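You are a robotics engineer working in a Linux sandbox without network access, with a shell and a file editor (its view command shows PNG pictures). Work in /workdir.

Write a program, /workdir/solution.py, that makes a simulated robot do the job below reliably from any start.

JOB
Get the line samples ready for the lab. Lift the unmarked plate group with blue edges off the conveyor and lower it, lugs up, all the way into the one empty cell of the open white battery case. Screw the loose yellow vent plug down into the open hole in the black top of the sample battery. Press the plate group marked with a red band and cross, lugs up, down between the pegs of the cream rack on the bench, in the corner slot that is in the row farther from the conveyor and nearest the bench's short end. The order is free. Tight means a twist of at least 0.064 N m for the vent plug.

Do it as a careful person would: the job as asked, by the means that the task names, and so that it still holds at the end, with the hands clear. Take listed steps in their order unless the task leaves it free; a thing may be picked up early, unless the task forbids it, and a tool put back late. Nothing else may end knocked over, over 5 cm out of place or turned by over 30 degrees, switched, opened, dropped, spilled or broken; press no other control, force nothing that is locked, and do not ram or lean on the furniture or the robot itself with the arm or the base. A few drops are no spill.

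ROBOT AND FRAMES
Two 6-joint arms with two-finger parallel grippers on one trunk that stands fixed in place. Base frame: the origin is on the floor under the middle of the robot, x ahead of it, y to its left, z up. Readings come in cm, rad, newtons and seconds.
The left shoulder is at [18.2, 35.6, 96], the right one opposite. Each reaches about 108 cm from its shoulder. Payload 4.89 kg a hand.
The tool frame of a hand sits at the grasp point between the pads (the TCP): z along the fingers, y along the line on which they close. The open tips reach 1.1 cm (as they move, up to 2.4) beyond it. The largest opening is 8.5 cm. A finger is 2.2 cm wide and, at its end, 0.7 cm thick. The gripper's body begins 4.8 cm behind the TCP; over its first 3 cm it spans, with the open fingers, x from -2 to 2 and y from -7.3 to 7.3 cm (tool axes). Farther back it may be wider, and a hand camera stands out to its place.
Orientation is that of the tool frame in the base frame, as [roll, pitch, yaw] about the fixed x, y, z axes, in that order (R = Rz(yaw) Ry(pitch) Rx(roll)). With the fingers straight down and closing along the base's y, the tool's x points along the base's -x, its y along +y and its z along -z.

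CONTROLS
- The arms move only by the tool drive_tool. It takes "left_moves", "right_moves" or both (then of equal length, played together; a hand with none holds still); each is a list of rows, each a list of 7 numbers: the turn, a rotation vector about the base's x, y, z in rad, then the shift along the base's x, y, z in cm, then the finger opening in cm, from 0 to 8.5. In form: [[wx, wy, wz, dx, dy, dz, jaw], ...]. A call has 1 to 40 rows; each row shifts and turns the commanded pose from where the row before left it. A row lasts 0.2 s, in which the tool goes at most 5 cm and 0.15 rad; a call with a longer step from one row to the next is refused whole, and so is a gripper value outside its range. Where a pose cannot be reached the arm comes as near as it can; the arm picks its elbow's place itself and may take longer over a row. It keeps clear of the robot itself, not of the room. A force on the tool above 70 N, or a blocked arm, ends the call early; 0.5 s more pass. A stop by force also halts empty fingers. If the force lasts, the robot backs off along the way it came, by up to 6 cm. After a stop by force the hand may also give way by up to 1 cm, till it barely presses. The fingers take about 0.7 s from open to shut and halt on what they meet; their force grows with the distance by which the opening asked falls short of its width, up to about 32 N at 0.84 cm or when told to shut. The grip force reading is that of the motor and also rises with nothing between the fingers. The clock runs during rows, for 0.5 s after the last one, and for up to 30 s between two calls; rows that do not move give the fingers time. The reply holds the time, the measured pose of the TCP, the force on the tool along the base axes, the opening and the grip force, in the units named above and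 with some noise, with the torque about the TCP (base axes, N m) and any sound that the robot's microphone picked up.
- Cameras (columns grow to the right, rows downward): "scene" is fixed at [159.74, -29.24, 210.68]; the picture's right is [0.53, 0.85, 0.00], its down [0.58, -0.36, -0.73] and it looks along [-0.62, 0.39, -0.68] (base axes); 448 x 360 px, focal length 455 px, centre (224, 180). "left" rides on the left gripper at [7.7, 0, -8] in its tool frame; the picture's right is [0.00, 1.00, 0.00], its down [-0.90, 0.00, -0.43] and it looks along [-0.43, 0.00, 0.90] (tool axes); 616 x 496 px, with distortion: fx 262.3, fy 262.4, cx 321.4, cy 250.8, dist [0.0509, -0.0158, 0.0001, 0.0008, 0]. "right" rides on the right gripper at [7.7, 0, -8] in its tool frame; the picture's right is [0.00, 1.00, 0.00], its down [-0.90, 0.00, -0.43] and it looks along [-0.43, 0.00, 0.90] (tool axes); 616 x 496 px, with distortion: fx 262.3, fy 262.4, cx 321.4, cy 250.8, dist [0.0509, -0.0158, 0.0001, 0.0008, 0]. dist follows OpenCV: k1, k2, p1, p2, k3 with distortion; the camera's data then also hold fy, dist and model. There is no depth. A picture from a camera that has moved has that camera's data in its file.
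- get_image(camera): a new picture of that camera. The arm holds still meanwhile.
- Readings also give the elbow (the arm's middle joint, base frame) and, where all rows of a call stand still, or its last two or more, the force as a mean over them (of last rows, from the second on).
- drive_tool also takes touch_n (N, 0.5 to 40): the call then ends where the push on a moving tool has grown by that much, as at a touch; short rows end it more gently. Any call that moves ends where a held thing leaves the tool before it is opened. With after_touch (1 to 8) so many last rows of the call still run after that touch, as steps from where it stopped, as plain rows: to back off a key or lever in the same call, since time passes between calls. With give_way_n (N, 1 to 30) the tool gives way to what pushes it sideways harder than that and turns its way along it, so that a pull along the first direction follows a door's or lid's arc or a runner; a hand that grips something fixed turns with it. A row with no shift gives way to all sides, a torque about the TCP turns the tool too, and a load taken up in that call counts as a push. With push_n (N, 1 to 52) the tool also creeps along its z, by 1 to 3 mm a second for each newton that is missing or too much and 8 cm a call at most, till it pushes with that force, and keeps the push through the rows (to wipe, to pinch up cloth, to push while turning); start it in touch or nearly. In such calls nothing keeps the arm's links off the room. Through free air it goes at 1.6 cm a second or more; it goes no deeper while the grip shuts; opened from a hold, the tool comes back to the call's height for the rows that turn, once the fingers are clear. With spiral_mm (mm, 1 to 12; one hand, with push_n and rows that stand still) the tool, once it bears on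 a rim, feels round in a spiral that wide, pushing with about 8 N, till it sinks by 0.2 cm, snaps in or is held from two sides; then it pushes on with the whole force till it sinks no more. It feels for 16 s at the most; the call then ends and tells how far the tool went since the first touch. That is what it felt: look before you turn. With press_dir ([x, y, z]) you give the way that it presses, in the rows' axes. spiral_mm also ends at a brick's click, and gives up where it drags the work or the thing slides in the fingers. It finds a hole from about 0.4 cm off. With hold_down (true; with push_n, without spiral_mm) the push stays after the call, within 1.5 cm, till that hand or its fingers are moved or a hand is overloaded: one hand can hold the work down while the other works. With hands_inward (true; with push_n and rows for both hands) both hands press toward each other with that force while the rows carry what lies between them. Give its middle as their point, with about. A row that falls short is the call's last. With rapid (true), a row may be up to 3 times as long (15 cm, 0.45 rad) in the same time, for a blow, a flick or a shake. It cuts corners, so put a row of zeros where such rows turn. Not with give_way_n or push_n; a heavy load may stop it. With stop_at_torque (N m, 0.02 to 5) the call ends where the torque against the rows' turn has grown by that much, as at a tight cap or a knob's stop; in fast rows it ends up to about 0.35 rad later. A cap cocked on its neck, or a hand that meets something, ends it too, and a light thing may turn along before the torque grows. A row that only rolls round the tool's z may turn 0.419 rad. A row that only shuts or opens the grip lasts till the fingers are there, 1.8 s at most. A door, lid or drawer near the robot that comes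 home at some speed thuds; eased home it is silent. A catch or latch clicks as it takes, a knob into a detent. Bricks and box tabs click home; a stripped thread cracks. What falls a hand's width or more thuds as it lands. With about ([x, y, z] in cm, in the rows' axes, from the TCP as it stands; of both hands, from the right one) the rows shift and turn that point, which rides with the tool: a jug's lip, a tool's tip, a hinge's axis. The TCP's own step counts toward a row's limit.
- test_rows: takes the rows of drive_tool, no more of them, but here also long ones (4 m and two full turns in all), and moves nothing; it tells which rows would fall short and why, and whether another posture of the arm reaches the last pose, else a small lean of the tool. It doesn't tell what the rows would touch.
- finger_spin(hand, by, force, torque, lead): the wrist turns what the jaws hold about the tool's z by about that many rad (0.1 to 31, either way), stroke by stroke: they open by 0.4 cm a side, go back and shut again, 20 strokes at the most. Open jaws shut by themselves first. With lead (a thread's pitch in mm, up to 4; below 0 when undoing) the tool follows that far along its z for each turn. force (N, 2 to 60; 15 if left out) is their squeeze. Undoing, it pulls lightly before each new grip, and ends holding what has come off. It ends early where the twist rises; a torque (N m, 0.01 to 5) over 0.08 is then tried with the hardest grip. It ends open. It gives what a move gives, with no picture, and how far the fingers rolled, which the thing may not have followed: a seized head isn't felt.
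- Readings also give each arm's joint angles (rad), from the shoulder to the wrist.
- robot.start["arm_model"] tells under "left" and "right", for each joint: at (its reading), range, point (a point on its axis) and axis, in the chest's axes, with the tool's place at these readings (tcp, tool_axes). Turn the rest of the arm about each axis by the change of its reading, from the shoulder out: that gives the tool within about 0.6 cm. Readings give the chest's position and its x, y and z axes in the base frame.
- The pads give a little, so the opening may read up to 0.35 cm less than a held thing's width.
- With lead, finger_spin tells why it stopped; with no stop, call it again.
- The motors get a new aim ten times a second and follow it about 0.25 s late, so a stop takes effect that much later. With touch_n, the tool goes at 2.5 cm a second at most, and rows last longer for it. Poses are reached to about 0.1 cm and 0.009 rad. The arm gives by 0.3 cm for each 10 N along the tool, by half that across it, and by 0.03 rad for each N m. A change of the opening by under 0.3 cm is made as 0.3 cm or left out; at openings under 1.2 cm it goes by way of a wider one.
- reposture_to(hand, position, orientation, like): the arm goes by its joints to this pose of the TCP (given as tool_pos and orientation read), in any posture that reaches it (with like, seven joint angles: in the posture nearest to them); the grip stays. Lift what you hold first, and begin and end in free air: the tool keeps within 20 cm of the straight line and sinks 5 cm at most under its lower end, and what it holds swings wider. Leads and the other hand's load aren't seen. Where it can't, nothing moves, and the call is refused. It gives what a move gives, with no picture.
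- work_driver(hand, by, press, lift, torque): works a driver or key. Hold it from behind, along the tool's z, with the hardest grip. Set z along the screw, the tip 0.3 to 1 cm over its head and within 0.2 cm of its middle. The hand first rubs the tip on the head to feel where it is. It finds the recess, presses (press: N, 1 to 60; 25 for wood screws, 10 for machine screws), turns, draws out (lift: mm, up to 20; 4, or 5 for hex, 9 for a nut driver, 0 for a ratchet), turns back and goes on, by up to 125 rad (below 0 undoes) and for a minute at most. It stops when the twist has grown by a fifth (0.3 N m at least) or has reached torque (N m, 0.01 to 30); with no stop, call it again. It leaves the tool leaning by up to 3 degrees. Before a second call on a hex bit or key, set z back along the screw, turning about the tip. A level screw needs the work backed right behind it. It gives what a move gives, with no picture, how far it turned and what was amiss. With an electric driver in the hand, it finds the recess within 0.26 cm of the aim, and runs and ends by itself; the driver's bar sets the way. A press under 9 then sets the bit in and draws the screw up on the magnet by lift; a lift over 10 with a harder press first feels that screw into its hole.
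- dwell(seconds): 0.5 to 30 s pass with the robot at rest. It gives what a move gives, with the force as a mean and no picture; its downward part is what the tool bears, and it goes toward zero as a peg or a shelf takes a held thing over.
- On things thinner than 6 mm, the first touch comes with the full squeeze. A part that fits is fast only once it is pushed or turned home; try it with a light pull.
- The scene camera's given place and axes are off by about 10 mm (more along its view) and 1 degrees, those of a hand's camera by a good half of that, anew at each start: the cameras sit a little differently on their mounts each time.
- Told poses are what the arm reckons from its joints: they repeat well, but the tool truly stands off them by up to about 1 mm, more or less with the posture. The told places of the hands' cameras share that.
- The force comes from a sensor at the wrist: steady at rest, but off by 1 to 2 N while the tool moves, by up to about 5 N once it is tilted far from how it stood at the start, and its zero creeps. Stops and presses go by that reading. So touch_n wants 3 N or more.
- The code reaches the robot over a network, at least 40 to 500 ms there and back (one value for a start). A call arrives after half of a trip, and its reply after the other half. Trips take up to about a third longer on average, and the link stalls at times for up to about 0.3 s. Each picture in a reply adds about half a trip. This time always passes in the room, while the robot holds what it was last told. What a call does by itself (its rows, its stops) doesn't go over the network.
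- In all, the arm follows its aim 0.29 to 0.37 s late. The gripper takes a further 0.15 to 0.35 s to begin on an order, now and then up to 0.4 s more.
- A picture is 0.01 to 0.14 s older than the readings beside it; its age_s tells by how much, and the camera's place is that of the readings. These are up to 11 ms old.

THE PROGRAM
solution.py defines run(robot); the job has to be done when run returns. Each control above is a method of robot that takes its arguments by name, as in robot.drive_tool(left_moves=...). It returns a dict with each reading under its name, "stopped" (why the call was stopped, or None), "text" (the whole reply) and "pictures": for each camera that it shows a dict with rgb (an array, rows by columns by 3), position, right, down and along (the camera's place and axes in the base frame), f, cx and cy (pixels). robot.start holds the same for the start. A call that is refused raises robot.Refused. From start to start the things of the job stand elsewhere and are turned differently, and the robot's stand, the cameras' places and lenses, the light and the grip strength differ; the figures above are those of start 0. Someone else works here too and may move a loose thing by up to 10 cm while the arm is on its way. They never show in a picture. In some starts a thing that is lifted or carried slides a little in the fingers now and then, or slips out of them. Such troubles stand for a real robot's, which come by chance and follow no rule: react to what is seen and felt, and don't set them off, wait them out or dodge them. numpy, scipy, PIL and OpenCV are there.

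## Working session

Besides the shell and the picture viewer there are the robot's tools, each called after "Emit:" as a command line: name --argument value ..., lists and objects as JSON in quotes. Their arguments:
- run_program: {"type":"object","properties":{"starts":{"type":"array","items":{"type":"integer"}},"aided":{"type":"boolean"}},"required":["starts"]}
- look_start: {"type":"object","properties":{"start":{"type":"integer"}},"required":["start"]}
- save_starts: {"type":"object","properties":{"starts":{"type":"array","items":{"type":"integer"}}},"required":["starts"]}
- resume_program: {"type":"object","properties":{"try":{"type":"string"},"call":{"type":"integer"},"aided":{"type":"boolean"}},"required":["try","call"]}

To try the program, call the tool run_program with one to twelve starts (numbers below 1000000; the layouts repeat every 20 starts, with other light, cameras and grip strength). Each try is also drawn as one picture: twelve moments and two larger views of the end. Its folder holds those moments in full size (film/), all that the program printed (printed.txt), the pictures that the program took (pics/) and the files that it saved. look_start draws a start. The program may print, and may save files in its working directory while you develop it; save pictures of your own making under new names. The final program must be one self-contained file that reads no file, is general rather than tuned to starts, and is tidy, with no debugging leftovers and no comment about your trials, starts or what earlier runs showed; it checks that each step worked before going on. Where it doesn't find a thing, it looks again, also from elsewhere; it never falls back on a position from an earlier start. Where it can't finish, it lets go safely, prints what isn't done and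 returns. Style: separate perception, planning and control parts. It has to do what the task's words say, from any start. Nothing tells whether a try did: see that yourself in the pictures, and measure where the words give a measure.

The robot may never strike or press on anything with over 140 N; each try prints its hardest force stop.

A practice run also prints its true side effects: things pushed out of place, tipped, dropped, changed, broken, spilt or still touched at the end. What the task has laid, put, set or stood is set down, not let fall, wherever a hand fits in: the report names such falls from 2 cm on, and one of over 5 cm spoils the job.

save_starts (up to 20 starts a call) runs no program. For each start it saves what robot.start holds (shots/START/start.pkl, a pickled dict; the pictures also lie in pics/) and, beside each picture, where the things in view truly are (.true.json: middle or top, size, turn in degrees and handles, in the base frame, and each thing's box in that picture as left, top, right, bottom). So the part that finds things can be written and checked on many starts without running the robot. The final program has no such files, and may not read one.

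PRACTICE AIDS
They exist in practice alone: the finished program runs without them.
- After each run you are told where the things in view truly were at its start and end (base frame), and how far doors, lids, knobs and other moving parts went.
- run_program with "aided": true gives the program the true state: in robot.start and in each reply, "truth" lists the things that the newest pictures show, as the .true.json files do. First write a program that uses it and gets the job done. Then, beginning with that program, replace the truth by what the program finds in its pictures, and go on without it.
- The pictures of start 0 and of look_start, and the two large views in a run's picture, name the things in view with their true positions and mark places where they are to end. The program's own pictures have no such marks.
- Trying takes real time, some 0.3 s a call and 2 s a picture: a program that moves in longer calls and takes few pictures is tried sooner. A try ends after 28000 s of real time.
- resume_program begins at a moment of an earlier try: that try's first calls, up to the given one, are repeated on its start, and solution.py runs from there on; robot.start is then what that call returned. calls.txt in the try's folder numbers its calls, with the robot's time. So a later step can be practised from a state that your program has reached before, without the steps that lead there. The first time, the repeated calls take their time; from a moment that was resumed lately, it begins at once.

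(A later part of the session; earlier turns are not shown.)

Emit:
run_program --starts '[0,1,3,5]' --aided true

```text
start 0: the program ran to its end; ended at 555 s after 268 calls; force stops 0; side effects: none; picture: runs/026_start0/film.png
truly, at the start (base frame, cm): plate group middle [107.5, 61.2, 99.5], turned 45.0 degrees; dry sample battery middle [80.9, -18.7, 99.6], turned 54.0 degrees; red-crossed plate group middle [42.5, 4.3, 97.5], turned 45.0 degrees; fourth rack slot top [82.7, 5.7, 90.8], turned 45.0 degrees; vent plug middle [70.4, -13.8, 108.2], turned 54.0 degrees; vent plug middle [74.1, -16.5, 108.2], turned 54.0 degrees; white plate group middle [60.7, 12.6, 97.9], turned 135.0 degrees; vent plug middle [62.9, 2.1, 90.8], turned 45.0 degrees; vent plug middle [77.8, -19.1, 108.2], turned 54.0 degrees; white plate group middle [63.9, 15.8, 97.9], turned 135.0 degrees
truly, at the end (base frame, cm): plate group middle [83.1, 31.2, 97.5], turned -41.0 degrees; dry sample battery middle [80.9, -18.7, 99.6], turned 54.0 degrees; red-crossed plate group middle [71.5, 8.0, 97.7], turned 43.0 degrees; fourth rack slot top [82.7, 5.7, 90.8], turned 45.0 degrees
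truly, parts that move: top bench drawer slides from 0 (shut) to 380 (open) mm: 0 at the start, 0 to 0 on the way, 0 at the end; slat belt slides from 0 (shut) to 520 (open) mm: -0 at the start, -0 to -0 on the way, -0 at the end
DROP loo 6 19 [ 69.  -11.4 111.5]
Trying to screw the vent plug into the sample battery: dropped.
TRACE (array([53.4, -2.4, 90.7]), 0, 0) true [([53.4, -2.4, 90.8], 18.0, 0)]
DROP red 19 22 [76.1  5.6 99.6]
Trying to press the red-marked plate group into the rack: dropped.
TRACE (array([71.5,  8. , 97.7]), 44, 22) true [([71.5, 8.0, 97.7], 43.0, 22)]
Trying to press the red-marked plate group into the rack: no grip reaches both the group and its slot.
Trying to press the red-marked plate group into the rack: no grip reaches both the group and its slot.
Trying to press the red-marked plate group into the rack: no grip reaches both the group and its slot.
DROP blu 12 18 [ 80.8  32.9 110. ]
Trying to lower the blue-edged plate group into the case: dropped.
TRACE (array([82.2, 31.6, 97.3]), -46, 11) true [([83.1, 31.2, 97.5], -41.0, 0)]
Trying to lower the blue-edged plate group into the case: no grip reaches the group.
Trying to lower the blue-edged plate group into the case: no grip reaches the group.
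Trying to lower the blue-edged plate group into the case: no grip reaches the group.
Trying to press the red-marked plate group into the rack: no grip reaches both the group and its slot.
Trying to press the red-marked plate group into the rack: no grip reaches both the group and its slot.
Trying to press the red-marked plate group into the rack: no grip reaches both the group and its slot.
Trying to press the red-marked plate group into the rack: no grip reaches both the group and its slot.
Trying to lower the blue-edged plate group into the case: no grip reaches the group.
Trying to lower the blue-edged plate group into the case: no grip reaches the group.
Trying to lower the blue-edged plate group into the case: no grip reaches the group.
Trying to lower the blue-edged plate group into the case: no grip reaches the group.
Not done: press the red-marked plate group into the rack; lower the blue-edged plate group into the case.

start 1: the program ran to its end; ended at 3501 s after 1052 calls; force stops 0; side effects: group reject was dropped, not set down; picture: runs/026_start1/film.png
truly, at the start (base frame, cm): plate group middle [107.5, 54.1, 99.5], turned 45.0 degrees; dry sample battery middle [70.9, -23.1, 99.6], turned 89.0 degrees; red-crossed plate group middle [43.6, -1.7, 97.5], turned 45.0 degrees; fourth rack slot top [82.7, -1.4, 90.8], turned 45.0 degrees; vent plug middle [59.5, -25.1, 108.2], turned 89.0 degrees; vent plug middle [64.1, -25.2, 108.2], turned 89.0 degrees; vent plug middle [68.6, -25.3, 108.2], turned 89.0 degrees; vent plug middle [73.2, -25.4, 108.2], turned 89.0 degrees; vent plug middle [77.7, -25.5, 108.2], turned 89.0 degrees; vent plug middle [62.9, -5.0, 90.8], turned 45.0 degrees; white plate group middle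 [61.7, 6.6, 97.9], turned 135.0 degrees; white plate group middle [64.9, 9.8, 97.9], turned 135.0 degrees
truly, at the end (base frame, cm): plate group middle [86.4, 29.0, 91.9], turned -48.0 degrees; dry sample battery middle [70.9, -23.2, 99.6], turned 89.0 degrees; red-crossed plate group middle [65.3, -13.1, 95.9], turned -111.0 degrees; fourth rack slot top [82.7, -1.4, 90.8], turned 45.0 degrees; vent plug middle [59.5, -25.2, 108.2], turned 89.0 degrees; vent plug middle [64.1, -25.3, 108.2], turned 89.0 degrees; vent plug middle [68.6, -25.3, 108.2], turned 89.0 degrees; vent plug middle [73.2, -25.4, 108.2], turned 89.0 degrees
truly, parts that move: tamper foot slides from 0 (shut) to 28 (open) mm: -0 at the start, -0 to -0 on the way, -0 at the end; slat belt slides from 0 (shut) to 520 (open) mm: -0 at the start, -0 to -0 on the way, -0 at the end; top bench drawer slides from 0 (shut) to 380 (open) mm: 0 at the start, 0 to 0 on the way, 0 at the end
DROP loo 3 17 [ 65.9  -8.3 110.9]
Trying to screw the vent plug into the sample battery: dropped.
TRACE (array([65.5, -7.8, 90.9]), 0, 0) true [([65.5, -7.8, 90.8], 22.0, 0)]
Trying to screw the vent plug into the sample battery: the plug does not come tight.
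Trying to screw the vent plug into the sample battery: the plug does not come tight.
DROP red 18 23 [ 75.   -5.5 108.5]
Trying to press the red-marked plate group into the rack: dropped.
TRACE None true [([65.3, -13.1, 95.9], -111.0, 90)]
Trying to press the red-marked plate group into the rack: the red-marked plate group was not found.
Trying to press the red-marked plate group into the rack: the red-marked plate group was not found.
Trying to press the red-marked plate group into the rack: the red-marked plate group was not found.
DROP blu 10 17 [ 83.8  28.7 109.9]
Trying to lower the blue-edged plate group into the case: dropped.
TRACE None true [([86.4, 29.0, 91.9], -48.0, 90)]
Trying to lower the blue-edged plate group into the case: the blue-edged plate group was not found.
Trying to lower the blue-edged plate group into the case: the blue-edged plate group was not found.
Trying to lower the blue-edged plate group into the case: the blue-edged plate group was not found.
Trying to press the red-marked plate group into the rack: the red-marked plate group was not found.
Trying to press the red-marked plate group into the rack: the red-marked plate group was not found.
Trying to press the red-marked plate group into the rack: the red-marked plate group was not found.
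Trying to press the red-marked plate group into the rack: the red-marked plate group was not found.
Trying to lower the blue-edged plate group into the case: the blue-edged plate group was not found.
Trying to lower the blue-edged plate group into the case: the blue-edged plate group was not found.
Trying to lower the blue-edged plate group into the case: the blue-edged plate group was not found.
Trying to lower the blue-edged plate group into the case: the blue-edged plate group was not found.
Not done: press the red-marked plate group into the rack; lower the blue-edged plate group into the case.

start 3: the program ran to its end; ended at 2090 s after 572 calls; force stops 0; side effects: none; picture: runs/026_start3/film.png
truly, at the start (base frame, cm): plate group middle [100.4, 61.2, 99.5], turned 45.0 degrees; dry sample battery middle [70.5, -19.2, 99.6], turned -105.0 degrees; red-crossed plate group middle [36.5, 5.4, 97.5], turned 45.0 degrees; fourth rack slot top [75.7, 5.6, 90.8], turned 45.0 degrees; vent plug middle [64.5, -15.3, 108.2], turned -105.0 degrees; vent plug middle [68.9, -16.5, 108.2], turned -105.0 degrees; vent plug middle [73.3, -17.7, 108.2], turned -105.0 degrees; white plate group middle [54.7, 13.6, 97.9], turned 135.0 degrees
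truly, at the end (base frame, cm): plate group middle [74.6, 43.3, 91.9], turned -31.0 degrees; dry sample battery middle [70.5, -19.2, 99.6], turned -105.0 degrees; red-crossed plate group middle [75.5, 5.7, 98.3], turned 45.0 degrees; fourth rack slot top [75.7, 5.6, 90.8], turned 45.0 degrees; vent plug middle [60.1, -14.0, 108.2], turned 51.0 degrees; vent plug middle [64.5, -15.2, 108.2], turned -105.0 degrees; vent plug middle [68.9, -16.4, 108.2], turned -105.0 degrees
truly, parts that move: top bench drawer slides from 0 (shut) to 380 (open) mm: 0 at the start, 0 to 0 on the way, 0 at the end; slat belt slides from 0 (shut) to 520 (open) mm: -0 at the start, -0 to -0 on the way, -0 at the end; tamper foot slides from 0 (shut) to 28 (open) mm: -0 at the start, -0 to -0 on the way, -0 at the end
DROP loo 2 10 [ 56.7  -1.  111. ]
Trying to screw the vent plug into the sample battery: dropped.
TRACE (array([65.7,  8.1, 90.9]), 0, 0) true [([65.8, 7.9, 90.8], 44.0, 0)]
DROP red 10 21 [53.  -4.4 99.6]
Trying to press the red-marked plate group into the rack: dropped.
TRACE (array([52. , -5.2, 97.5]), 46, 1) true [([52.0, -5.4, 97.5], 46.0, 0)]
DROP blu 14 21 [ 76.6  36.  110. ]
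Trying to lower the blue-edged plate group into the case: dropped.
TRACE None true [([74.6, 43.3, 91.9], -31.0, 90)]
Trying to lower the blue-edged plate group into the case: the blue-edged plate group was not found.
Trying to lower the blue-edged plate group into the case: the blue-edged plate group was not found.
Trying to lower the blue-edged plate group into the case: the blue-edged plate group was not found.
Trying to lower the blue-edged plate group into the case: the blue-edged plate group was not found.
Trying to lower the blue-edged plate group into the case: the blue-edged plate group was not found.
Trying to lower the blue-edged plate group into the case: the blue-edged plate group was not found.
Trying to lower the blue-edged plate group into the case: the blue-edged plate group was not found.
Not done: lower the blue-edged plate group into the case.

start 5: the program ran to its end; ended at 1892 s after 610 calls; force stops 0; side effects: vent plug tipped; group belt on the floor; picture: runs/026_start5/film.png
truly, at the start (base frame, cm): plate group middle [107.5, 54.1, 99.5], turned 45.0 degrees; dry sample battery middle [94.6, -35.5, 99.6], turned 54.0 degrees; red-crossed plate group middle [49.1, 3.9, 97.5], turned 45.0 degrees; fourth rack slot top [82.7, -1.4, 90.8], turned 45.0 degrees
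truly, at the end (base frame, cm): plate group middle [90.7, 45.1, 8.3], turned -26.0 degrees; dry sample battery middle [94.6, -35.5, 99.6], turned 54.0 degrees; red-crossed plate group middle [82.7, -1.5, 98.3], turned 45.0 degrees; fourth rack slot top [82.7, -1.4, 90.8], turned 45.0 degrees
truly, parts that move: tamper foot slides from 0 (shut) to 28 (open) mm: -0 at the start, -0 to -0 on the way, -0 at the end; slat belt slides from 0 (shut) to 520 (open) mm: -0 at the start, -0 to -0 on the way, 0 at the end
DROP loo 3 24 [ 67.7 -10.2 111. ]
Trying to screw the vent plug into the sample battery: dropped.
TRACE None true [([64.2, -10.7, 91.4], 128.0, 90)]
Trying to screw the vent plug into the sample battery: no grip reaches both the plug and its hole.
Trying to screw the vent plug into the sample battery: no grip reaches both the plug and its hole.
Trying to screw the vent plug into the sample battery: no grip reaches both the plug and its hole.
DROP red 9 16 [69.5 -4.9 99.7]
Trying to press the red-marked plate group into the rack: dropped.
TRACE (array([66.4, -5.5, 97.5]), 46, 0) true [([66.5, -5.6, 97.5], 46.0, 0)]
DROP blu 11 16 [ 84.6  29.5 110.1]
Trying to lower the blue-edged plate group into the case: dropped.
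TRACE None true [([90.7, 45.1, 8.3], -26.0, 123)]
Trying to lower the blue-edged plate group into the case: the blue-edged plate group was not found.
Trying to lower the blue-edged plate group into the case: the blue-edged plate group was not found.
Trying to lower the blue-edged plate group into the case: the blue-edged plate group was not found.
Trying to screw the vent plug into the sample battery: no grip reaches both the plug and its hole.
Trying to screw the vent plug into the sample battery: no grip reaches both the plug and its hole.
Trying to screw the vent plug into the sample battery: no grip reaches both the plug and its hole.
Trying to screw the vent plug into the sample battery: no grip reaches both the plug and its hole.
Trying to lower the blue-edged plate group into the case: the blue-edged plate group was not found.
Trying to lower the blue-edged plate group into the case: the blue-edged plate group was not found.
Trying to lower the blue-edged plate group into the case: the blue-edged plate group was not found.
Trying to lower the blue-edged plate group into the case: the blue-edged plate group was not found.
Not done: screw the vent plug into the sample battery; lower the blue-edged plate group into the case.
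```

```bash
cd /workdir && ls -la . dev && wc -l dev/s*.py && cat dev/b.sh && cat dev/dbg.py && cat dev/x3.py
```

```text
.:
total 124
drwxr-xr-x  9 agent agent  4096 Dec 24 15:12 .
drwxr-xr-x 22 root  root   4096 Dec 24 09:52 ..
drwxr-xr-x  2 agent agent  4096 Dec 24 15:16 dev
drwxr-xr-x  2 agent agent  4096 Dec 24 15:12 dev_v4
drwxr-xr-x  2 agent agent  4096 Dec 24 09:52 pics
drwxr-xr-x 56 agent agent  4096 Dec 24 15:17 runs
drwxr-xr-x 22 agent agent  4096 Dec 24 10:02 shots
-rw-r--r--  1 agent agent 85048 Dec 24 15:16 solution.py
drwxr-xr-x  3 agent agent  4096 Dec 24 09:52 start0
-rw-r--r--  1 agent agent   759 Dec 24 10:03 summ.py
drwxr-xr-x  2 agent agent  4096 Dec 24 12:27 v

dev:
total 348
drwxr-xr-x 2 agent agent  4096 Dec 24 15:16 .
drwxr-xr-x 9 agent agent  4096 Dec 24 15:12 ..
-rwxr-xr-x 1 agent agent   185 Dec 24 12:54 b.sh
-rw-r--r-- 1 agent agent  2760 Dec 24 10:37 base.py
-rw-r--r-- 1 agent agent  4679 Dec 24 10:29 cal.py
-rw-r--r-- 1 agent agent   954 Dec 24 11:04 col.py
-rw-r--r-- 1 agent agent  2739 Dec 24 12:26 data.py
-rw-r--r-- 1 agent agent  3006 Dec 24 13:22 dbg.py
-rw-r--r-- 1 agent agent   782 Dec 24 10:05 e1.py
-rw-r--r-- 1 agent agent  3181 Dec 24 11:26 e10.py
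-rw-r--r-- 1 agent agent  1660 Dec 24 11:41 e11.py
-rw-r--r-- 1 agent agent  2757 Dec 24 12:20 e12.py
-rw-r--r-- 1 agent agent  1299 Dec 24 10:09 e2.py
-rw-r--r-- 1 agent agent   652 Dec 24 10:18 e3.py
-rw-r--r-- 1 agent agent   847 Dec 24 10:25 e4.py
-rw-r--r-- 1 agent agent   644 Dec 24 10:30 e5.py
-rw-r--r-- 1 agent agent  2081 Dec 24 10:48 e6.py
-rw-r--r-- 1 agent agent  1870 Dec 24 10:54 e7.py
-rw-r--r-- 1 agent agent  1916 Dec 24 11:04 e8.py
-rw-r--r-- 1 agent agent  2319 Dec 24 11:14 e9.py
-rw-r--r-- 1 agent agent   514 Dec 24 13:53 ed.py
-rw-r--r-- 1 agent agent   997 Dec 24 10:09 ik.py
-rw-r--r-- 1 agent agent  1399 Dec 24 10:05 kin.py
-rwxr-xr-x 1 agent agent   198 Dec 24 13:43 lg.sh
-rw-r--r-- 1 agent agent   758 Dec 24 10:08 mont.py
-rw-r--r-- 1 agent agent  1018 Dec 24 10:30 ortho.py
-rw-r--r-- 1 agent agent  4280 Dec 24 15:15 s1_geom.py
-rw-r--r-- 1 agent agent  7391 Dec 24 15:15 s2a_cam.py
-rw-r--r-- 1 agent agent  9829 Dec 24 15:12 s2b_fit.py
-rw-r--r-- 1 agent agent 11420 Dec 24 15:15 s2c_things.py
-rw-r--r-- 1 agent agent  9597 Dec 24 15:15 s3_plan.py
-rw-r--r-- 1 agent agent  9333 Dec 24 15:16 s3b_grips.py
-rw-r--r-- 1 agent agent  3797 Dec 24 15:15 s4_ctrl.py
-rw-r--r-- 1 agent agent  7137 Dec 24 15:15 s5a_place.py
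-rw-r--r-- 1 agent agent 17747 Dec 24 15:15 s5b_job.py
-rw-r--r-- 1 agent agent   841 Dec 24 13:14 sh.py
-rw-r--r-- 1 agent agent   777 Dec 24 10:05 t1.py
-rw-r--r-- 1 agent agent   818 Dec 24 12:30 t10.py
-rw-r--r-- 1 agent agent  1611 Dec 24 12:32 t11.py
-rw-r--r-- 1 agent agent  2421 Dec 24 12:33 t12.py
-rw-r--r-- 1 agent agent  1039 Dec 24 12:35 t13.py
-rw-r--r-- 1 agent agent  1234 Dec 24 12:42 t14.py
-rw-r--r-- 1 agent agent  1132 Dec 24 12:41 t15.py
-rw-r--r-- 1 agent agent  1459 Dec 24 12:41 t16.py
-rw-r--r-- 1 agent agent   325 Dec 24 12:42 t17.py
-rw-r--r-- 1 agent agent  2027 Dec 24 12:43 t18.py
-rw-r--r-- 1 agent agent   836 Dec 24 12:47 t19.py
-rw-r--r-- 1 agent agent   334 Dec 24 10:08 t2.py
-rw-r--r-- 1 agent agent  2476 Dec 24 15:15 t20.py
-rw-r--r-- 1 agent agent   840 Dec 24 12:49 t21.py
-rw-r--r-- 1 agent agent   686 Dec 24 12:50 t22.py
-rw-r--r-- 1 agent agent   392 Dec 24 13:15 t23.py
-rw-r--r-- 1 agent agent  1462 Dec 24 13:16 t24.py
-rw-r--r-- 1 agent agent   838 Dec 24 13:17 t25.py
-rw-r--r-- 1 agent agent   460 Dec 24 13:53 t26.py
-rw-r--r-- 1 agent agent  1639 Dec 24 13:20 t26b.py
-rw-r--r-- 1 agent agent   544 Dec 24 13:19 t27.py
-rw-r--r-- 1 agent agent   934 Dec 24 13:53 t28.py
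-rw-r--r-- 1 agent agent   891 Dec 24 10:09 t3.py
-rw-r--r-- 1 agent agent  1432 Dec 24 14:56 t30.py
-rw-r--r-- 1 agent agent   713 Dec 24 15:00 t31.py
-rw-r--r-- 1 agent agent   360 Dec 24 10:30 t4.py
-rw-r--r-- 1 agent agent   499 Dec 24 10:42 t5.py
-rw-r--r-- 1 agent agent   381 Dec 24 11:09 t6.py
-rw-r--r-- 1 agent agent   885 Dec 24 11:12 t7.py
-rw-r--r-- 1 agent agent   359 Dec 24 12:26 t8.py
-rw-r--r-- 1 agent agent   376 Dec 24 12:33 t9.py
-rw-r--r-- 1 agent agent   683 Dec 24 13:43 tr.py
-rw-r--r-- 1 agent agent   429 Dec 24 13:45 x1.py
-rw-r--r-- 1 agent agent   656 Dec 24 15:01 x2.py
-rw-r--r-- 1 agent agent  1511 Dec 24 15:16 x3.py
  134 dev/s1_geom.py
  148 dev/s2a_cam.py
  195 dev/s2b_fit.py
  216 dev/s2c_things.py
  184 dev/s3_plan.py
  172 dev/s3b_grips.py
   91 dev/s4_ctrl.py
  138 dev/s5a_place.py
  394 dev/s5b_job.py
   13 dev/sh.py
 1685 total
#!/bin/bash
cd /workdir; cat dev/s[1-5]*.py dev/dbg.py $@ > solution.py; python -m pyflakes solution.py 2>/dev/null | head; python -c "import ast;ast.parse(open('solution.py').read())"


import pickle,builtins,time,sys,traceback
np.set_printoptions(precision=2,suppress=True,linewidth=200)
_log=open("log.txt","w"); _shots=[]; _truth={}; _st={}
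def log(*a,**k): builtins.print(*a,**k,file=_log,flush=True)
def print(*a): builtins.print(*a); log('PRINT',*a)
def _who(): return '/'.join([f.name for f in traceback.extract_stack() if f.name not in('_who','_run_code','_run_module_as_main','follow','complete','call','_call','drive','<module>','run','_run','do','_pic','_fit','<lambda>','<listcomp>')][-3:])
_c=Arm.call
def _call(a,control,**arguments):
    _c(a,control,**arguments)
    t=a.readings; h=a.hand; P=a.pose; _st['n']=_st.get('n',0)+1
    o={k:v for k,v in arguments.items() if not k.endswith('moves') and k not in('hand','seconds')}
    s=t['stopped'] or ''; s='TOUCH' if 'as was asked' in s else s[:90]
    log('#%d %.0f'%(_st['n'],t['clock']),h[0],_who(),P.point,'%.0f/%.1f'%(P.heading,P.tilt),'F',np.round(t[h+'_contact_force'],1),'T',np.array(t[h+'_ft_torque']),'g',t[h+'_finger_gap'],t[h+'_gripper_force'],o or '',s,*[l for l in t['text'].split('\n') if not l.startswith(('left','right','clock','chest','stopped'))])
Arm.call=_call
def _pic(self,hand):
    r=self.robot.get_image(camera=hand); _st['n']=_st.get('n',0)+1; v=View(r['pictures'][hand],self.arms[hand].gap); v.mount(self.cameras[hand].error)
    p=dict(r['pictures'][hand]); p['rgb']=cv2.imencode('.png',np.asarray(p['rgb']))[1]
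    for t in r.get('truth',[]): _truth[t['name']]=t
    _st['truth']=r.get('truth',[]); v.index=len(_shots)
    _shots.append(dict(name=_who(),hand=hand,pic=p,truth=r.get('truth',[]),gap=self.arms[hand].gap,frames={h:a.frame for h,a in self.arms.items()},error=self.cameras[hand].error))
    return v
Workplace.picture=_pic
_f=fit_edges; _fits=[]
def fit_edges(views,model,point,axes,spans,screens=(),**k):
    f=_f(views,model,point,axes,spans,screens,**k); w=_who()
    _fits.append(dict(who=w,views=[v.index for v in views],point=point,axes=axes,spans=spans,fit=(f.point,f.axes,f.score)))
    if 'find' not in w or f.score>.3:
        near=[t for t in list(_st['truth'])+list(_truth.values()) if 'foot_top_z' in t and 'white' not in t['name']]
        c=lambda t:f.point+f.axes[:,2]*t['size'][2]/2
        t=min(near,key=lambda t:np.linalg.norm(t['centre']-c(t))+(t not in _st['truth'])*.5,default=None)
        e='' if t is None or np.linalg.norm(t['centre']-c(t))>3 else 'ERR %s %s %.1f tilt %s'%(t['name'][:9],(c(t)-t['centre'])@f.axes,wrap(bearing(f.axes[:,0])-t['yaw'],90),t['tilt'])
        log('  fit',w.replace('/fit_edges',''),[v.index for v in views],f.point,'%.1f pitch %.1f'%(bearing(f.axes[:,0]),np.degrees(-f.axes[2,0])),'moved',(f.point-point)@f.axes,'%.2f/%.2f/%d'%(f.score,f.weakest,f.samples),e)
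    return f
_r=run
def run(robot):
    try: _r(robot)
    except Exception: log(traceback.format_exc()); raise
    finally: pickle.dump((_shots,_fits),open('shots.pkl','wb'))
_ct=cell_texture
def cell_texture(*a):
    t=_ct(*a); log('   tex %.3f'%t,end=''); return t

# injected drops (practice only)
_rng=np.random.default_rng(); _armed={}; _done=set(); DROP=('red','blu','loo')
_carry=Step.carry
def carry(self,goal):
    k=self.kind.name[:3]
    if k in DROP and k not in _done:
        _done.add(k); a=self.arm; p=self.place
        way=route(self.hand,a.pose,unwound(self.hand,goal),p.shapes[self.hand],p.obstacles(self.hand,self.kind),True)
        P=along([a.pose]+way,2.5,6); n=max(2,int(len(P)*(_rng.uniform(.55,1) if k=='blu' else _rng.uniform(.1,1))))
        pts,ax=stacked([a.pose]+P[:n]); turns=Rotation.from_matrix(ax[1:]@ax[:-1].transpose(0,2,1)).as_rotvec()
        rows=np.c_[turns,np.diff(pts,axis=0),np.zeros(n)]; rows[-2:,6]=6.0
        for f in range(0,n,40): a.call('drive_tool',**{self.hand+'_moves':rows[f:f+40].tolist()})
        a.jaw=6.0; a.shift(0.01*UP); a.grip(0)
        print('DROP',k,n,len(P),self.held()[0].round(1)); raise Trouble('dropped')
    _carry(self,goal)
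Step.carry=carry
_tr=Workplace.trace
def trace(self,hand,kind,foot):
    _tr(self,hand,kind,foot); b=self.places.get(kind)
    nm={'red':'red-crossed plate group','blu':'plate group','loo':'vent plug'}[kind.name[:3]]
    T=[(t['centre'],t['yaw'],t['tilt']) for t in _st['truth'] if t['name']==nm and not(nm=='vent plug' and abs(t['centre'][2]-108.2)<.15 and 0)]
    print('TRACE',None if b is None else (b.point(0,0,kind.size[2]/2).round(1),round(b.heading),round(np.degrees(np.arccos(b.axes[2,2])))),'true',sorted(T,key=lambda t:abs(t[0][2]-108.2))[-1:])
Workplace.trace=trace
```

```bash
cd /workdir && cat dev/s1_geom.py dev/s2a_cam.py dev/s2b_fit.py
```

```text
"""Gets the line samples ready for the lab.

The program has four parts: the sizes of the things and of the robot, perception, planning and control.
The job at the end of the file puts them together. Lengths are in cm, angles in degrees, forces in N.
"""
import itertools
from contextlib import contextmanager, suppress
from dataclasses import dataclass, field, replace
from functools import cache, cached_property

import cv2
import numpy as np
from scipy.optimize import least_squares
from scipy.sparse.csgraph import dijkstra
from scipy.spatial.distance import cdist
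from scipy.spatial.transform import Rotation

# ======================================================================================================
# Sizes and small helpers
# ======================================================================================================

UP = np.array([0.0, 0.0, 1.0])
BENCH_Z, BELT_Z = 90.0, 92.0

GROUP = np.array([11.8, 3.8, 13.3])          # body of a plate group: length, thickness, height
LUG_X, LUG_WIDTH, LUG_HEIGHT = 4.35, 1.2, 1.8
CASE = np.array([27.7, 12.9, 16.0])
CASE_FLOOR, CELLS, PITCH = 0.4, 6, 4.54      # the vent holes have the pitch of the cells
BATTERY = np.array([28.4, 13.7, 17.4])
PLUG_RADIUS, PLUG_HEIGHT = 1.35, 1.6
RACK, RACK_PLATE = np.array([36.4, 31.2, 5.6]), 0.8
THREAD_LEAD = 0.4


class Trouble(Exception):
    """A step did not work out; the message says what was seen or felt."""


@contextmanager
def attempting(what):
    """Prints a trouble and goes on after the block."""
    try:
        yield
    except Trouble as trouble:
        print(f'Trying to {what}: {trouble}.')


def direction(heading):
    a = np.radians(heading)
    return np.array([np.cos(a), np.sin(a), 0.0])


def bearing(vector):
    return float(np.degrees(np.arctan2(vector[1], vector[0])))


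def wrap(angle, period=360.0):
    return (angle + period / 2) % period - period / 2


def turn(heading):
    return Rotation.from_euler('z', heading, degrees=True).as_matrix()


def at_height(point, z):
    return np.array([point[0], point[1], z], float)


def sind(angle):
    return np.sin(np.radians(angle))


def cosd(angle):
    return np.cos(np.radians(angle))


@dataclass
class Pose:
    """A tool pose whose fingers close level: they lean from straight down by `tilt` toward `heading`."""
    point: np.ndarray
    heading: float
    tilt: float

    @classmethod
    def of(cls, point, axes, near_heading):
        heading = near_heading + wrap(bearing(axes[:, 1]) - 90 - near_heading)
        return cls(point, heading, float(np.degrees(np.arctan2(axes[:, 2] @ direction(heading), -axes[2, 2]))))

    @property
    def axes(self):
        return Rotation.from_euler('ZY', [self.heading, 180 - self.tilt], degrees=True).as_matrix()

    def shifted(self, shift):
        return replace(self, point=self.point + shift)

    def drawn_back(self, distance):
        return self.shifted(-distance * self.axes[:, 2])

    def turned_about(self, centre, angle):
        return Pose(centre + turn(angle) @ (self.point - centre), self.heading + angle, self.tilt)


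@dataclass
class Box:
    """A box: the middle of its foot, the heading of its first side, its size, its corners' radius and how it leans."""
    foot: np.ndarray
    heading: float
    size: np.ndarray
    rounding: float = 0.0
    lean: np.ndarray = field(default_factory=lambda: np.eye(3))

    @classmethod
    def of(cls, foot, axes, size):
        heading = bearing(axes[:, 1]) - 90
        return cls(foot, heading, size, lean=turn(-heading) @ axes)

    @property
    def axes(self):
        return turn(self.heading) @ self.lean

    def point(self, x, y=0.0, z=0.0):
        return self.foot + self.axes @ [x, y, z]

    def facing(self, heading):
        spin = turn(heading - self.heading)
        return replace(self, heading=heading, lean=spin.T @ self.lean @ spin)

    def distance(self, points):
        d = np.abs((points - self.foot) @ self.axes - [0, 0, self.size[2] / 2]) - np.asarray(self.size) / 2
        flat = d[..., :2] + self.rounding
        flat = np.linalg.norm(np.maximum(flat, 0), axis=-1) + np.minimum(flat.max(axis=-1), 0) - self.rounding
        return np.hypot(np.maximum(flat, 0), np.maximum(d[..., 2], 0)) + np.minimum(np.maximum(flat, d[..., 2]), 0)


# ======================================================================================================
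# Perception: pictures and camera mounts
# ======================================================================================================

class View:
    """One picture of a hand camera, with the camera's place corrected by the measured mount."""

    def __init__(self, picture, gap):
        self.rgb = np.ascontiguousarray(picture['rgb'], np.uint8)
        self.told_place = np.array(picture['position'], float)
        self.told_axes = Rotation.from_matrix(
            np.array([picture['right'], picture['down'], picture['along']]).T).as_matrix()
        self.lens = np.array([[picture['f'], 0, picture['cx'] - 0.5],
                              [0, picture.get('fy', picture['f']), picture['cy'] - 0.5], [0, 0, 1]])
        self.distortion = np.array(picture.get('dist', np.zeros(5)), float)
        self.free = free_of_fingers(self.rgb.shape[:2], gap)
        self.layers = {}
        self.mount(np.zeros(6))

    def mount(self, error):
        self.axes = self.told_axes @ Rotation.from_rotvec(error[:3]).as_matrix()
        self.place = self.told_place + self.told_axes @ error[3:]

    def normalised(self, pixels):
        flat = cv2.undistortPoints(np.asarray(pixels, float).reshape(-1, 1, 2), self.lens, self.distortion)
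        return np.c_[flat.reshape(-1, 2), np.ones(len(flat))]

    def project(self, points):
        """Pixels of points; what lies behind or far beside the camera comes out far off the picture."""
        q = (points - self.place) @ self.axes
        x = q[..., :2] / np.maximum(q[..., 2:], 0.4 * np.linalg.norm(q[..., :2], axis=-1, keepdims=True) + 1e-6)
        k1, k2, p1, p2, k3 = self.distortion
        a, b = x[..., :1], x[..., 1:]
        r2 = np.minimum(a * a + b * b, 2.6)
        x = x * (1 + r2 * (k1 + r2 * (k2 + r2 * k3))) + np.concatenate(
            [2 * p1 * a * b + p2 * (r2 + 2 * a * a), p1 * (r2 + 2 * b * b) + 2 * p2 * a * b], -1)
        return x * np.diag(self.lens)[:2] + self.lens[:2, 2]

    def sees(self, pixels):
        return sample(self.free, pixels) > 254

    def layer(self, name):
        """The picture reduced to one quality, such as its lightness or how yellow it is."""
        if name not in self.layers:
            self.layers[name] = LAYERS[name](*cv2.split(self.balanced)).astype(np.float32)
        return self.layers[name]

    @cached_property
    def balanced(self):
        """Colours from 0 to about 1, with the light surfaces made grey."""
        rgb = cv2.GaussianBlur(self.rgb.astype(np.float32), (0, 0), 0.7)
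        pixels = rgb[self.free > 0][::7]
        high, low = pixels.max(1), pixels.min(1)
        plain = pixels[(low > 0.6 * high) & (high < 248) & (high > 70)]
        white = np.median(plain / plain.mean(1, keepdims=True), 0) if len(plain) > 200 else np.ones(3)
        return (rgb / white / np.clip(np.percentile(high, 90), 140, 240)).astype(np.float32)

    @cached_property
    def features(self):
        grey = cv2.createCLAHE(2.0, (4, 4)).apply(cv2.cvtColor(self.rgb, cv2.COLOR_RGB2GRAY))
        finder = cv2.SIFT_create(1500, contrastThreshold=0.015, enable_precise_upscale=True)
        points, marks = finder.detectAndCompute(grey, cv2.erode(self.free, np.ones((15, 15), np.uint8)))
        if len(points) < 2:
            return np.zeros((0, 3)), np.zeros(0), np.zeros((0, 128))
        return (self.normalised([p.pt for p in points]), np.array([p.size for p in points]),
                np.sqrt(marks / marks.sum(1, keepdims=True)))


def relief(image, operation, width):
    return cv2.morphologyEx(image, operation, cv2.getStructuringElement(cv2.MORPH_ELLIPSE, (width, width)))


LAYERS = {
    'light': lambda r, g, b: (r + g + b) / 3,
    'dark': lambda r, g, b: 1 - (r + g + b) / 3,
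    'black': lambda r, g, b: np.clip((0.55 - np.maximum(np.maximum(r, g), b)) / 0.15, 0, 1),
    'light lines': lambda r, g, b: np.clip(relief((r + g + b) / 3, cv2.MORPH_TOPHAT, 9) / 0.15, 0, 1),
    'dark spots': lambda r, g, b: np.clip(relief((r + g + b) / 3, cv2.MORPH_BLACKHAT, 25) / 0.25, 0, 1),
    'yellow': lambda r, g, b: np.clip(2.5 * (np.minimum(r, 1.15 * g) - b - 4 * np.maximum(0.86 * r - g, 0)) / (r + 0.1) - 0.4, 0, 1),
    'red': lambda r, g, b: np.clip(2.5 * (r - np.maximum(g, b) - np.maximum(g - b, 0)) / (r + 0.1) - 0.2, 0, 1),
    'violet': lambda r, g, b: np.clip((0.95 * b - np.maximum(r, g) - 3 * np.maximum(g - r - 0.03 * b, 0)) / 0.18, 0, 1),
}


def sample(image, pixels):
    """Values of an image at pixels of any array shape; zero outside it."""
    flat = np.asarray(pixels, np.float32).reshape(-1, 2)
    rows = np.resize(flat, (len(flat) // 1024 + 1, 1024, 2)) if len(flat) else np.zeros((1, 1, 2), np.float32)
    return cv2.remap(image, rows, None, cv2.INTER_LINEAR).reshape(-1)[:len(flat)].reshape(np.shape(pixels)[:-1])


def free_of_fingers(shape, gap):
    """Mask of the part of a hand camera's picture that the fingers do not cover."""
    mask = np.full(shape, 255, np.uint8)
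    share = np.clip(gap / 8.5, 0, 1)
    shut = np.array([(-4, 276), (38, 276), (62, 342), (125, 360), (330, 492), (330, 500), (-4, 500)])
    wide = np.array([(84, 292), (130, 292), (176, 352), (240, 376), (330, 392), (330, 500), (104, 500)])
    outline = shut + share * (wide - shut)
    for side in (-1, 1):
        cv2.fillPoly(mask, [np.round(outline * [side, 1] + [320, 0]).astype(np.int32)], 0)
    mask[425:] = 0
    mask[[0, 1]] = mask[:, [0, 1, -2, -1]] = 0
    return cv2.erode(mask, np.ones((13, 13), np.uint8))


def off_epipolar(a, b, in_a, in_b):
    """How far, in pixels, pairs of image points are from showing one point in space."""
    base = b.place - a.place
    line_a = np.cross(in_b @ b.axes.T, base) @ a.axes
    line_b = np.cross(base, in_a @ a.axes.T) @ b.axes
    norm = np.sqrt((line_a[:, :2] ** 2).sum(1) + (line_b[:, :2] ** 2).sum(1) + 1e-9)
    return (line_b * in_b).sum(1) / norm * a.lens[0, 0]


def matches(a, b):
    (rays_a, size_a, marks_a), (rays_b, size_b, marks_b) = a.features, b.features
    if not len(rays_a) or not len(rays_b) or np.linalg.norm(a.place - b.place) < 3:
        return None
    likeness = marks_a @ marks_b.T
    i, j = np.arange(len(rays_a)), likeness.argmax(1)
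    best, mutual = likeness[i, j], likeness.argmax(0)[j] == i
    likeness[i, j] = 0
    good = mutual & (1 - best < 0.64 * (1 - likeness.max(1)))
    good &= np.abs(off_epipolar(a, b, rays_a[i], rays_b[j])) < 15
    i, j = i[good], j[good]
    return a, b, rays_a[i], rays_b[j], 1 / np.hypot(1, (size_a[i] + size_b[j]) / 12)


class Camera:
    """A hand camera. It learns how it sits on its mount from features that several of its pictures share."""
    SPREAD = np.array([0.01, 0.01, 0.01, 0.5, 0.5, 0.5])

    def __init__(self):
        self.error = np.zeros(6)

    def calibrate(self, views):
        pairs = [pair for pair in itertools.starmap(matches, itertools.combinations(views, 2)) if pair and len(pair[2]) > 5]

        def misfit(error):
            for view in views:
                view.mount(error)
            return np.concatenate([off_epipolar(*pair[:4]) * pair[4] for pair in pairs] + [0.3 * error / self.SPREAD])

        for tolerance in (3.0, 1.0, 0.3):
            self.error = least_squares(misfit, self.error, loss='cauchy', f_scale=tolerance, x_scale=self.SPREAD).x
        misfit(self.error)


# ======================================================================================================
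# Perception: finding things from above, and fitting their edges
# ======================================================================================================

class Ground:
    """A patch of the room seen from above, onto which the pictures are laid at a given height."""
    CELL = 0.25

    def __init__(self, views, low=(15, -80), high=(135, 90)):
        self.views, self.low = views, np.array(low, float)
        self.grid = np.stack(np.meshgrid(*(np.arange(a, b, self.CELL) for a, b in zip(low, high))), -1)

    def evidence(self, layer, *levels):
        """How well the pictures agree that a quality is there; what few pictures see counts for less."""
        total, count = np.zeros((2, *self.grid.shape[:2]), np.float32)
        for view, z in itertools.product(self.views, levels):
            points = np.dstack([self.grid, np.full(self.grid.shape[:2], z)])
            pixels = view.project(points)
            seen = view.sees(pixels) & (np.linalg.norm(points - view.place, axis=-1) < 75)
            total += seen * np.sqrt(sample(view.layer(layer), pixels).clip(0))
            count += seen
        return (total / (count + 0.3 * len(levels))) ** 2

    def stencil(self, patches, heading, radius):
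        """Patches (x, y, length, width, weight) as a kernel; each weight is spread over its patch."""
        n = int(radius / self.CELL) + 1
        local = np.stack(np.meshgrid(*[np.arange(-n, n + 1) * self.CELL] * 2), -1) @ turn(heading)[:2, :2]
        kernel = np.zeros(local.shape[:2], np.float32)
        for x, y, length, width, weight in patches:
            inside = np.clip((np.array([length, width]) / 2 - np.abs(local - [x, y])) / self.CELL + 0.5, 0, 1).prod(-1)
            kernel += weight * inside / inside.sum()
        return kernel

    def search(self, clues, headings, count=3, apart=3.0):
        """The best places (score, point, heading) for clues, which are pairs of an evidence map and patches."""
        radius = max(np.hypot(abs(x) + a / 2, abs(y) + b / 2) for _, patches in clues for x, y, a, b, _ in patches)
        best, angle = np.full((2, *self.grid.shape[:2]), -9.0)
        for heading in headings:
            score = sum(cv2.filter2D(image, -1, self.stencil(patches, heading, radius), borderType=cv2.BORDER_CONSTANT)
                        for image, patches in clues)
            angle[score > best] = heading
            best = np.maximum(best, score)
        places = []
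        for _ in range(count):
            peak = np.unravel_index(best.argmax(), best.shape)
            places.append((float(best[peak]), self.grid[peak], float(angle[peak])))
            best[np.linalg.norm(self.grid - self.grid[peak], axis=-1) < apart] = -9.0
        return places


@dataclass
class Edges:
    """Sample points on edges of a thing, in its own frame, that show as a step or a line in one layer."""
    layer: str
    points: np.ndarray
    tangents: np.ndarray
    inward: np.ndarray      # toward the side where the layer is high
    faces: np.ndarray       # two normals: the edge shows where the first faces the camera and the second does not
    line_width: float = 0.0


def edges(layer, segments, spacing=0.5, line_width=0.0):
    """Edges from segments (start, end, inward, shown face, hidden face)."""
    rows = []
    for a, b, *rest in (np.array(segment, float) for segment in segments):
        count = max(1, int(np.linalg.norm(b - a) / spacing))
        rows += [[a + (b - a) * (k + 0.5) / count, (b - a) / np.linalg.norm(b - a), *rest] for k in range(count)]
    rows = np.array(rows)
    return Edges(layer, rows[:, 0], rows[:, 1], rows[:, 2], rows[:, 3:], line_width)


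def mirrored(segments):
    """The segments with their mirror images in x and y."""
    return [np.array(segment) * [x, y, 1] for segment in segments for x in (-1, 1) for y in (-1, 1)]


def box_outline(low, high, keep):
    """The edges of a box whose shown and hidden face `keep` accepts."""
    corners, segments = np.array([low, high], float), []
    for (i, j), first, second in itertools.product(itertools.permutations(range(3), 2), (0, 1), (0, 1)):
        a, b = corners.copy()
        a[i] = b[i] = corners[first, i]
        a[j] = b[j] = corners[second, j]
        faces = (2 * first - 1) * np.eye(3)[i], (2 * second - 1) * np.eye(3)[j]
        if keep(*faces):
            segments.append((a, b, -faces[0] - faces[1], *faces))
    return segments


def painted(corners):
    """The edges of a convex patch on a level face."""
    corners = np.array(corners, float)
    return [(a, b, corners.mean(0) - (a + b) / 2, UP, -UP) for a, b in zip(corners, np.roll(corners, -1, 0))]


def rectangle(length, width, z):
    return [(x * length / 2, y * width / 2, z) for x, y in ((-1, -1), (1, -1), (1, 1), (-1, 1))]


def cylinder_outline(x, y, radius, height, foot=0.0):
    segments = []
    for angle, (z, cap) in itertools.product(range(0, 360, 15), ((foot, -UP), (foot + height, UP))):
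        out, across = direction(angle), 0.1 * direction(angle + 90)
        middle = np.array([x, y, z]) + radius * out
        segments += [(middle - across, middle + across, -out - cap, *faces) for faces in ((out, cap), (cap, out))]
    return segments


@dataclass
class Fit:
    point: np.ndarray
    axes: np.ndarray
    score: float            # near 1 where the edges that should show do so, near 0 where none does
    weakest: float          # the same for the part of the model that agrees least
    samples: int

    def box(self, size):
        return Box.of(self.point, self.axes, size)


PROFILE = np.linspace(-1, 1, 81)
PIVOT = 10 * UP             # a held group leans about a point near the fingers


def nudged(point, axes, step):
    """A pose after a step (x, y, z, and turns about x, y, z in degrees) in its own frame."""
    turned = axes @ Rotation.from_rotvec(step[3:], degrees=True).as_matrix()
    return point + axes @ step[:3] + (axes - turned) @ PIVOT, turned


def probe(view, part, point, axes, spans, screens):
    """Edge strength across each visible sample, and how far along that profile a step of the pose moves it."""
    world = point + part.points @ axes.T
    toward = view.place - world
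    distance = np.linalg.norm(toward, axis=1)
    facing = np.einsum('nkj,nj->nk', part.faces @ axes.T, toward) / distance[:, None]
    flat = (part.faces[:, 0] == -part.faces[:, 1]).all(1)
    pixels = view.project(world)
    shown = (facing[:, 0] > 0.25 * flat) & (facing[:, 1] < 0) & view.sees(pixels) & (distance < 70)
    for screen in screens:
        sight = world[:, None] + toward[:, None] * np.linspace(0.04, 0.9, 16)[:, None]
        shown &= screen.distance(sight.reshape(-1, 3)).reshape(len(world), -1).min(1) > 0
    if not shown.any():
        return None
    local, world, pixels, scale = part.points[shown], world[shown], pixels[shown], view.lens[0, 0] / distance[shown]
    run = view.project(world + 0.05 * part.tangents[shown] @ axes.T) - pixels
    run /= np.linalg.norm(run, axis=1, keepdims=True) + 1e-9
    across = run[:, ::-1] * [1, -1]
    across *= np.sign(((view.project(world + 0.05 * part.inward[shown] @ axes.T) - pixels) * across).sum(1))[:, None]
    moves = np.zeros((len(world), 6))
    for k in np.flatnonzero(spans):
        moved, turned = nudged(point, axes, 0.01 * np.eye(6)[k])
        moves[:, k] = ((view.project(moved + local @ turned.T) - pixels) * across).sum(1) / 0.01
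    extent = np.maximum(np.abs(moves) @ spans, 4.0)
    blur = np.maximum(np.maximum(extent / 14, 1.0), 0.04 * scale)

    def values(offset):
        centres = pixels[:, None] + (PROFILE * extent[:, None] + offset[:, None])[..., None] * across[:, None]
        spread = (0.12 * scale).clip(1.0, 4.0)[:, None, None] * run[:, None]
        return sum(sample(view.layer(part.layer), centres + k * spread) for k in (-1, 0, 1)) / 3

    if part.line_width:
        half = np.maximum(part.line_width * scale, 1.5 * blur)
        strength = values(0 * half) - (values(half) + values(-half)) / 2
    else:
        strength = (values(blur) - values(-blur) + values(0.5 * blur) - values(-0.5 * blur)) / 1.5
    strength = strength.clip(0) * view.sees(pixels[:, None] + (PROFILE * extent[:, None])[..., None] * across[:, None])
    strength /= strength.max(1, keepdims=True) + 0.04
    return strength, moves / extent[:, None], np.sqrt(scale / 10).clip(0.5, 1.3)


def fit_edges(views, model, point, axes, spans, screens=(), finest=0.04):
    """Moves a model, by up to about `spans`, to where its edges agree best with the pictures."""
    spans = np.array(spans, float)
    free = np.flatnonzero(spans)
    ticks = np.linspace(-1, 1, 9 if len(free) < 4 else 7 if len(free) < 5 else 5)
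    steps = np.zeros((len(ticks) ** len(free), 6))
    steps[:, free] = list(itertools.product(ticks, repeat=len(free)))
    while True:
        found = [(*seen, np.full(len(seen[0]), k)) for view in views for k, part in enumerate(model)
                 if (seen := probe(view, part, point, axes, spans, screens))]
        if not found:
            return Fit(point, axes, 0.0, 0.0, 0)
        strength, moves, weight, part = (np.concatenate(column) for column in zip(*found))
        index = ((moves * spans).astype(np.float32) @ steps.T.astype(np.float32) * 40 + 40.5).astype(np.intp)
        agreement = np.take_along_axis(strength, index, 1)
        scores = weight @ agreement / weight.sum() - 0.002 * (steps ** 2).sum(1)
        best = scores.argmax()
        point, axes = nudged(point, axes, steps[best] * spans)
        if spans[:3].max() < 4 * finest:
            weakest = min(agreement[part == k, best].mean() for k in set(part))
            return Fit(point, axes, float(scores[best]), float(weakest), len(weight))
        spans = spans * 0.5
```

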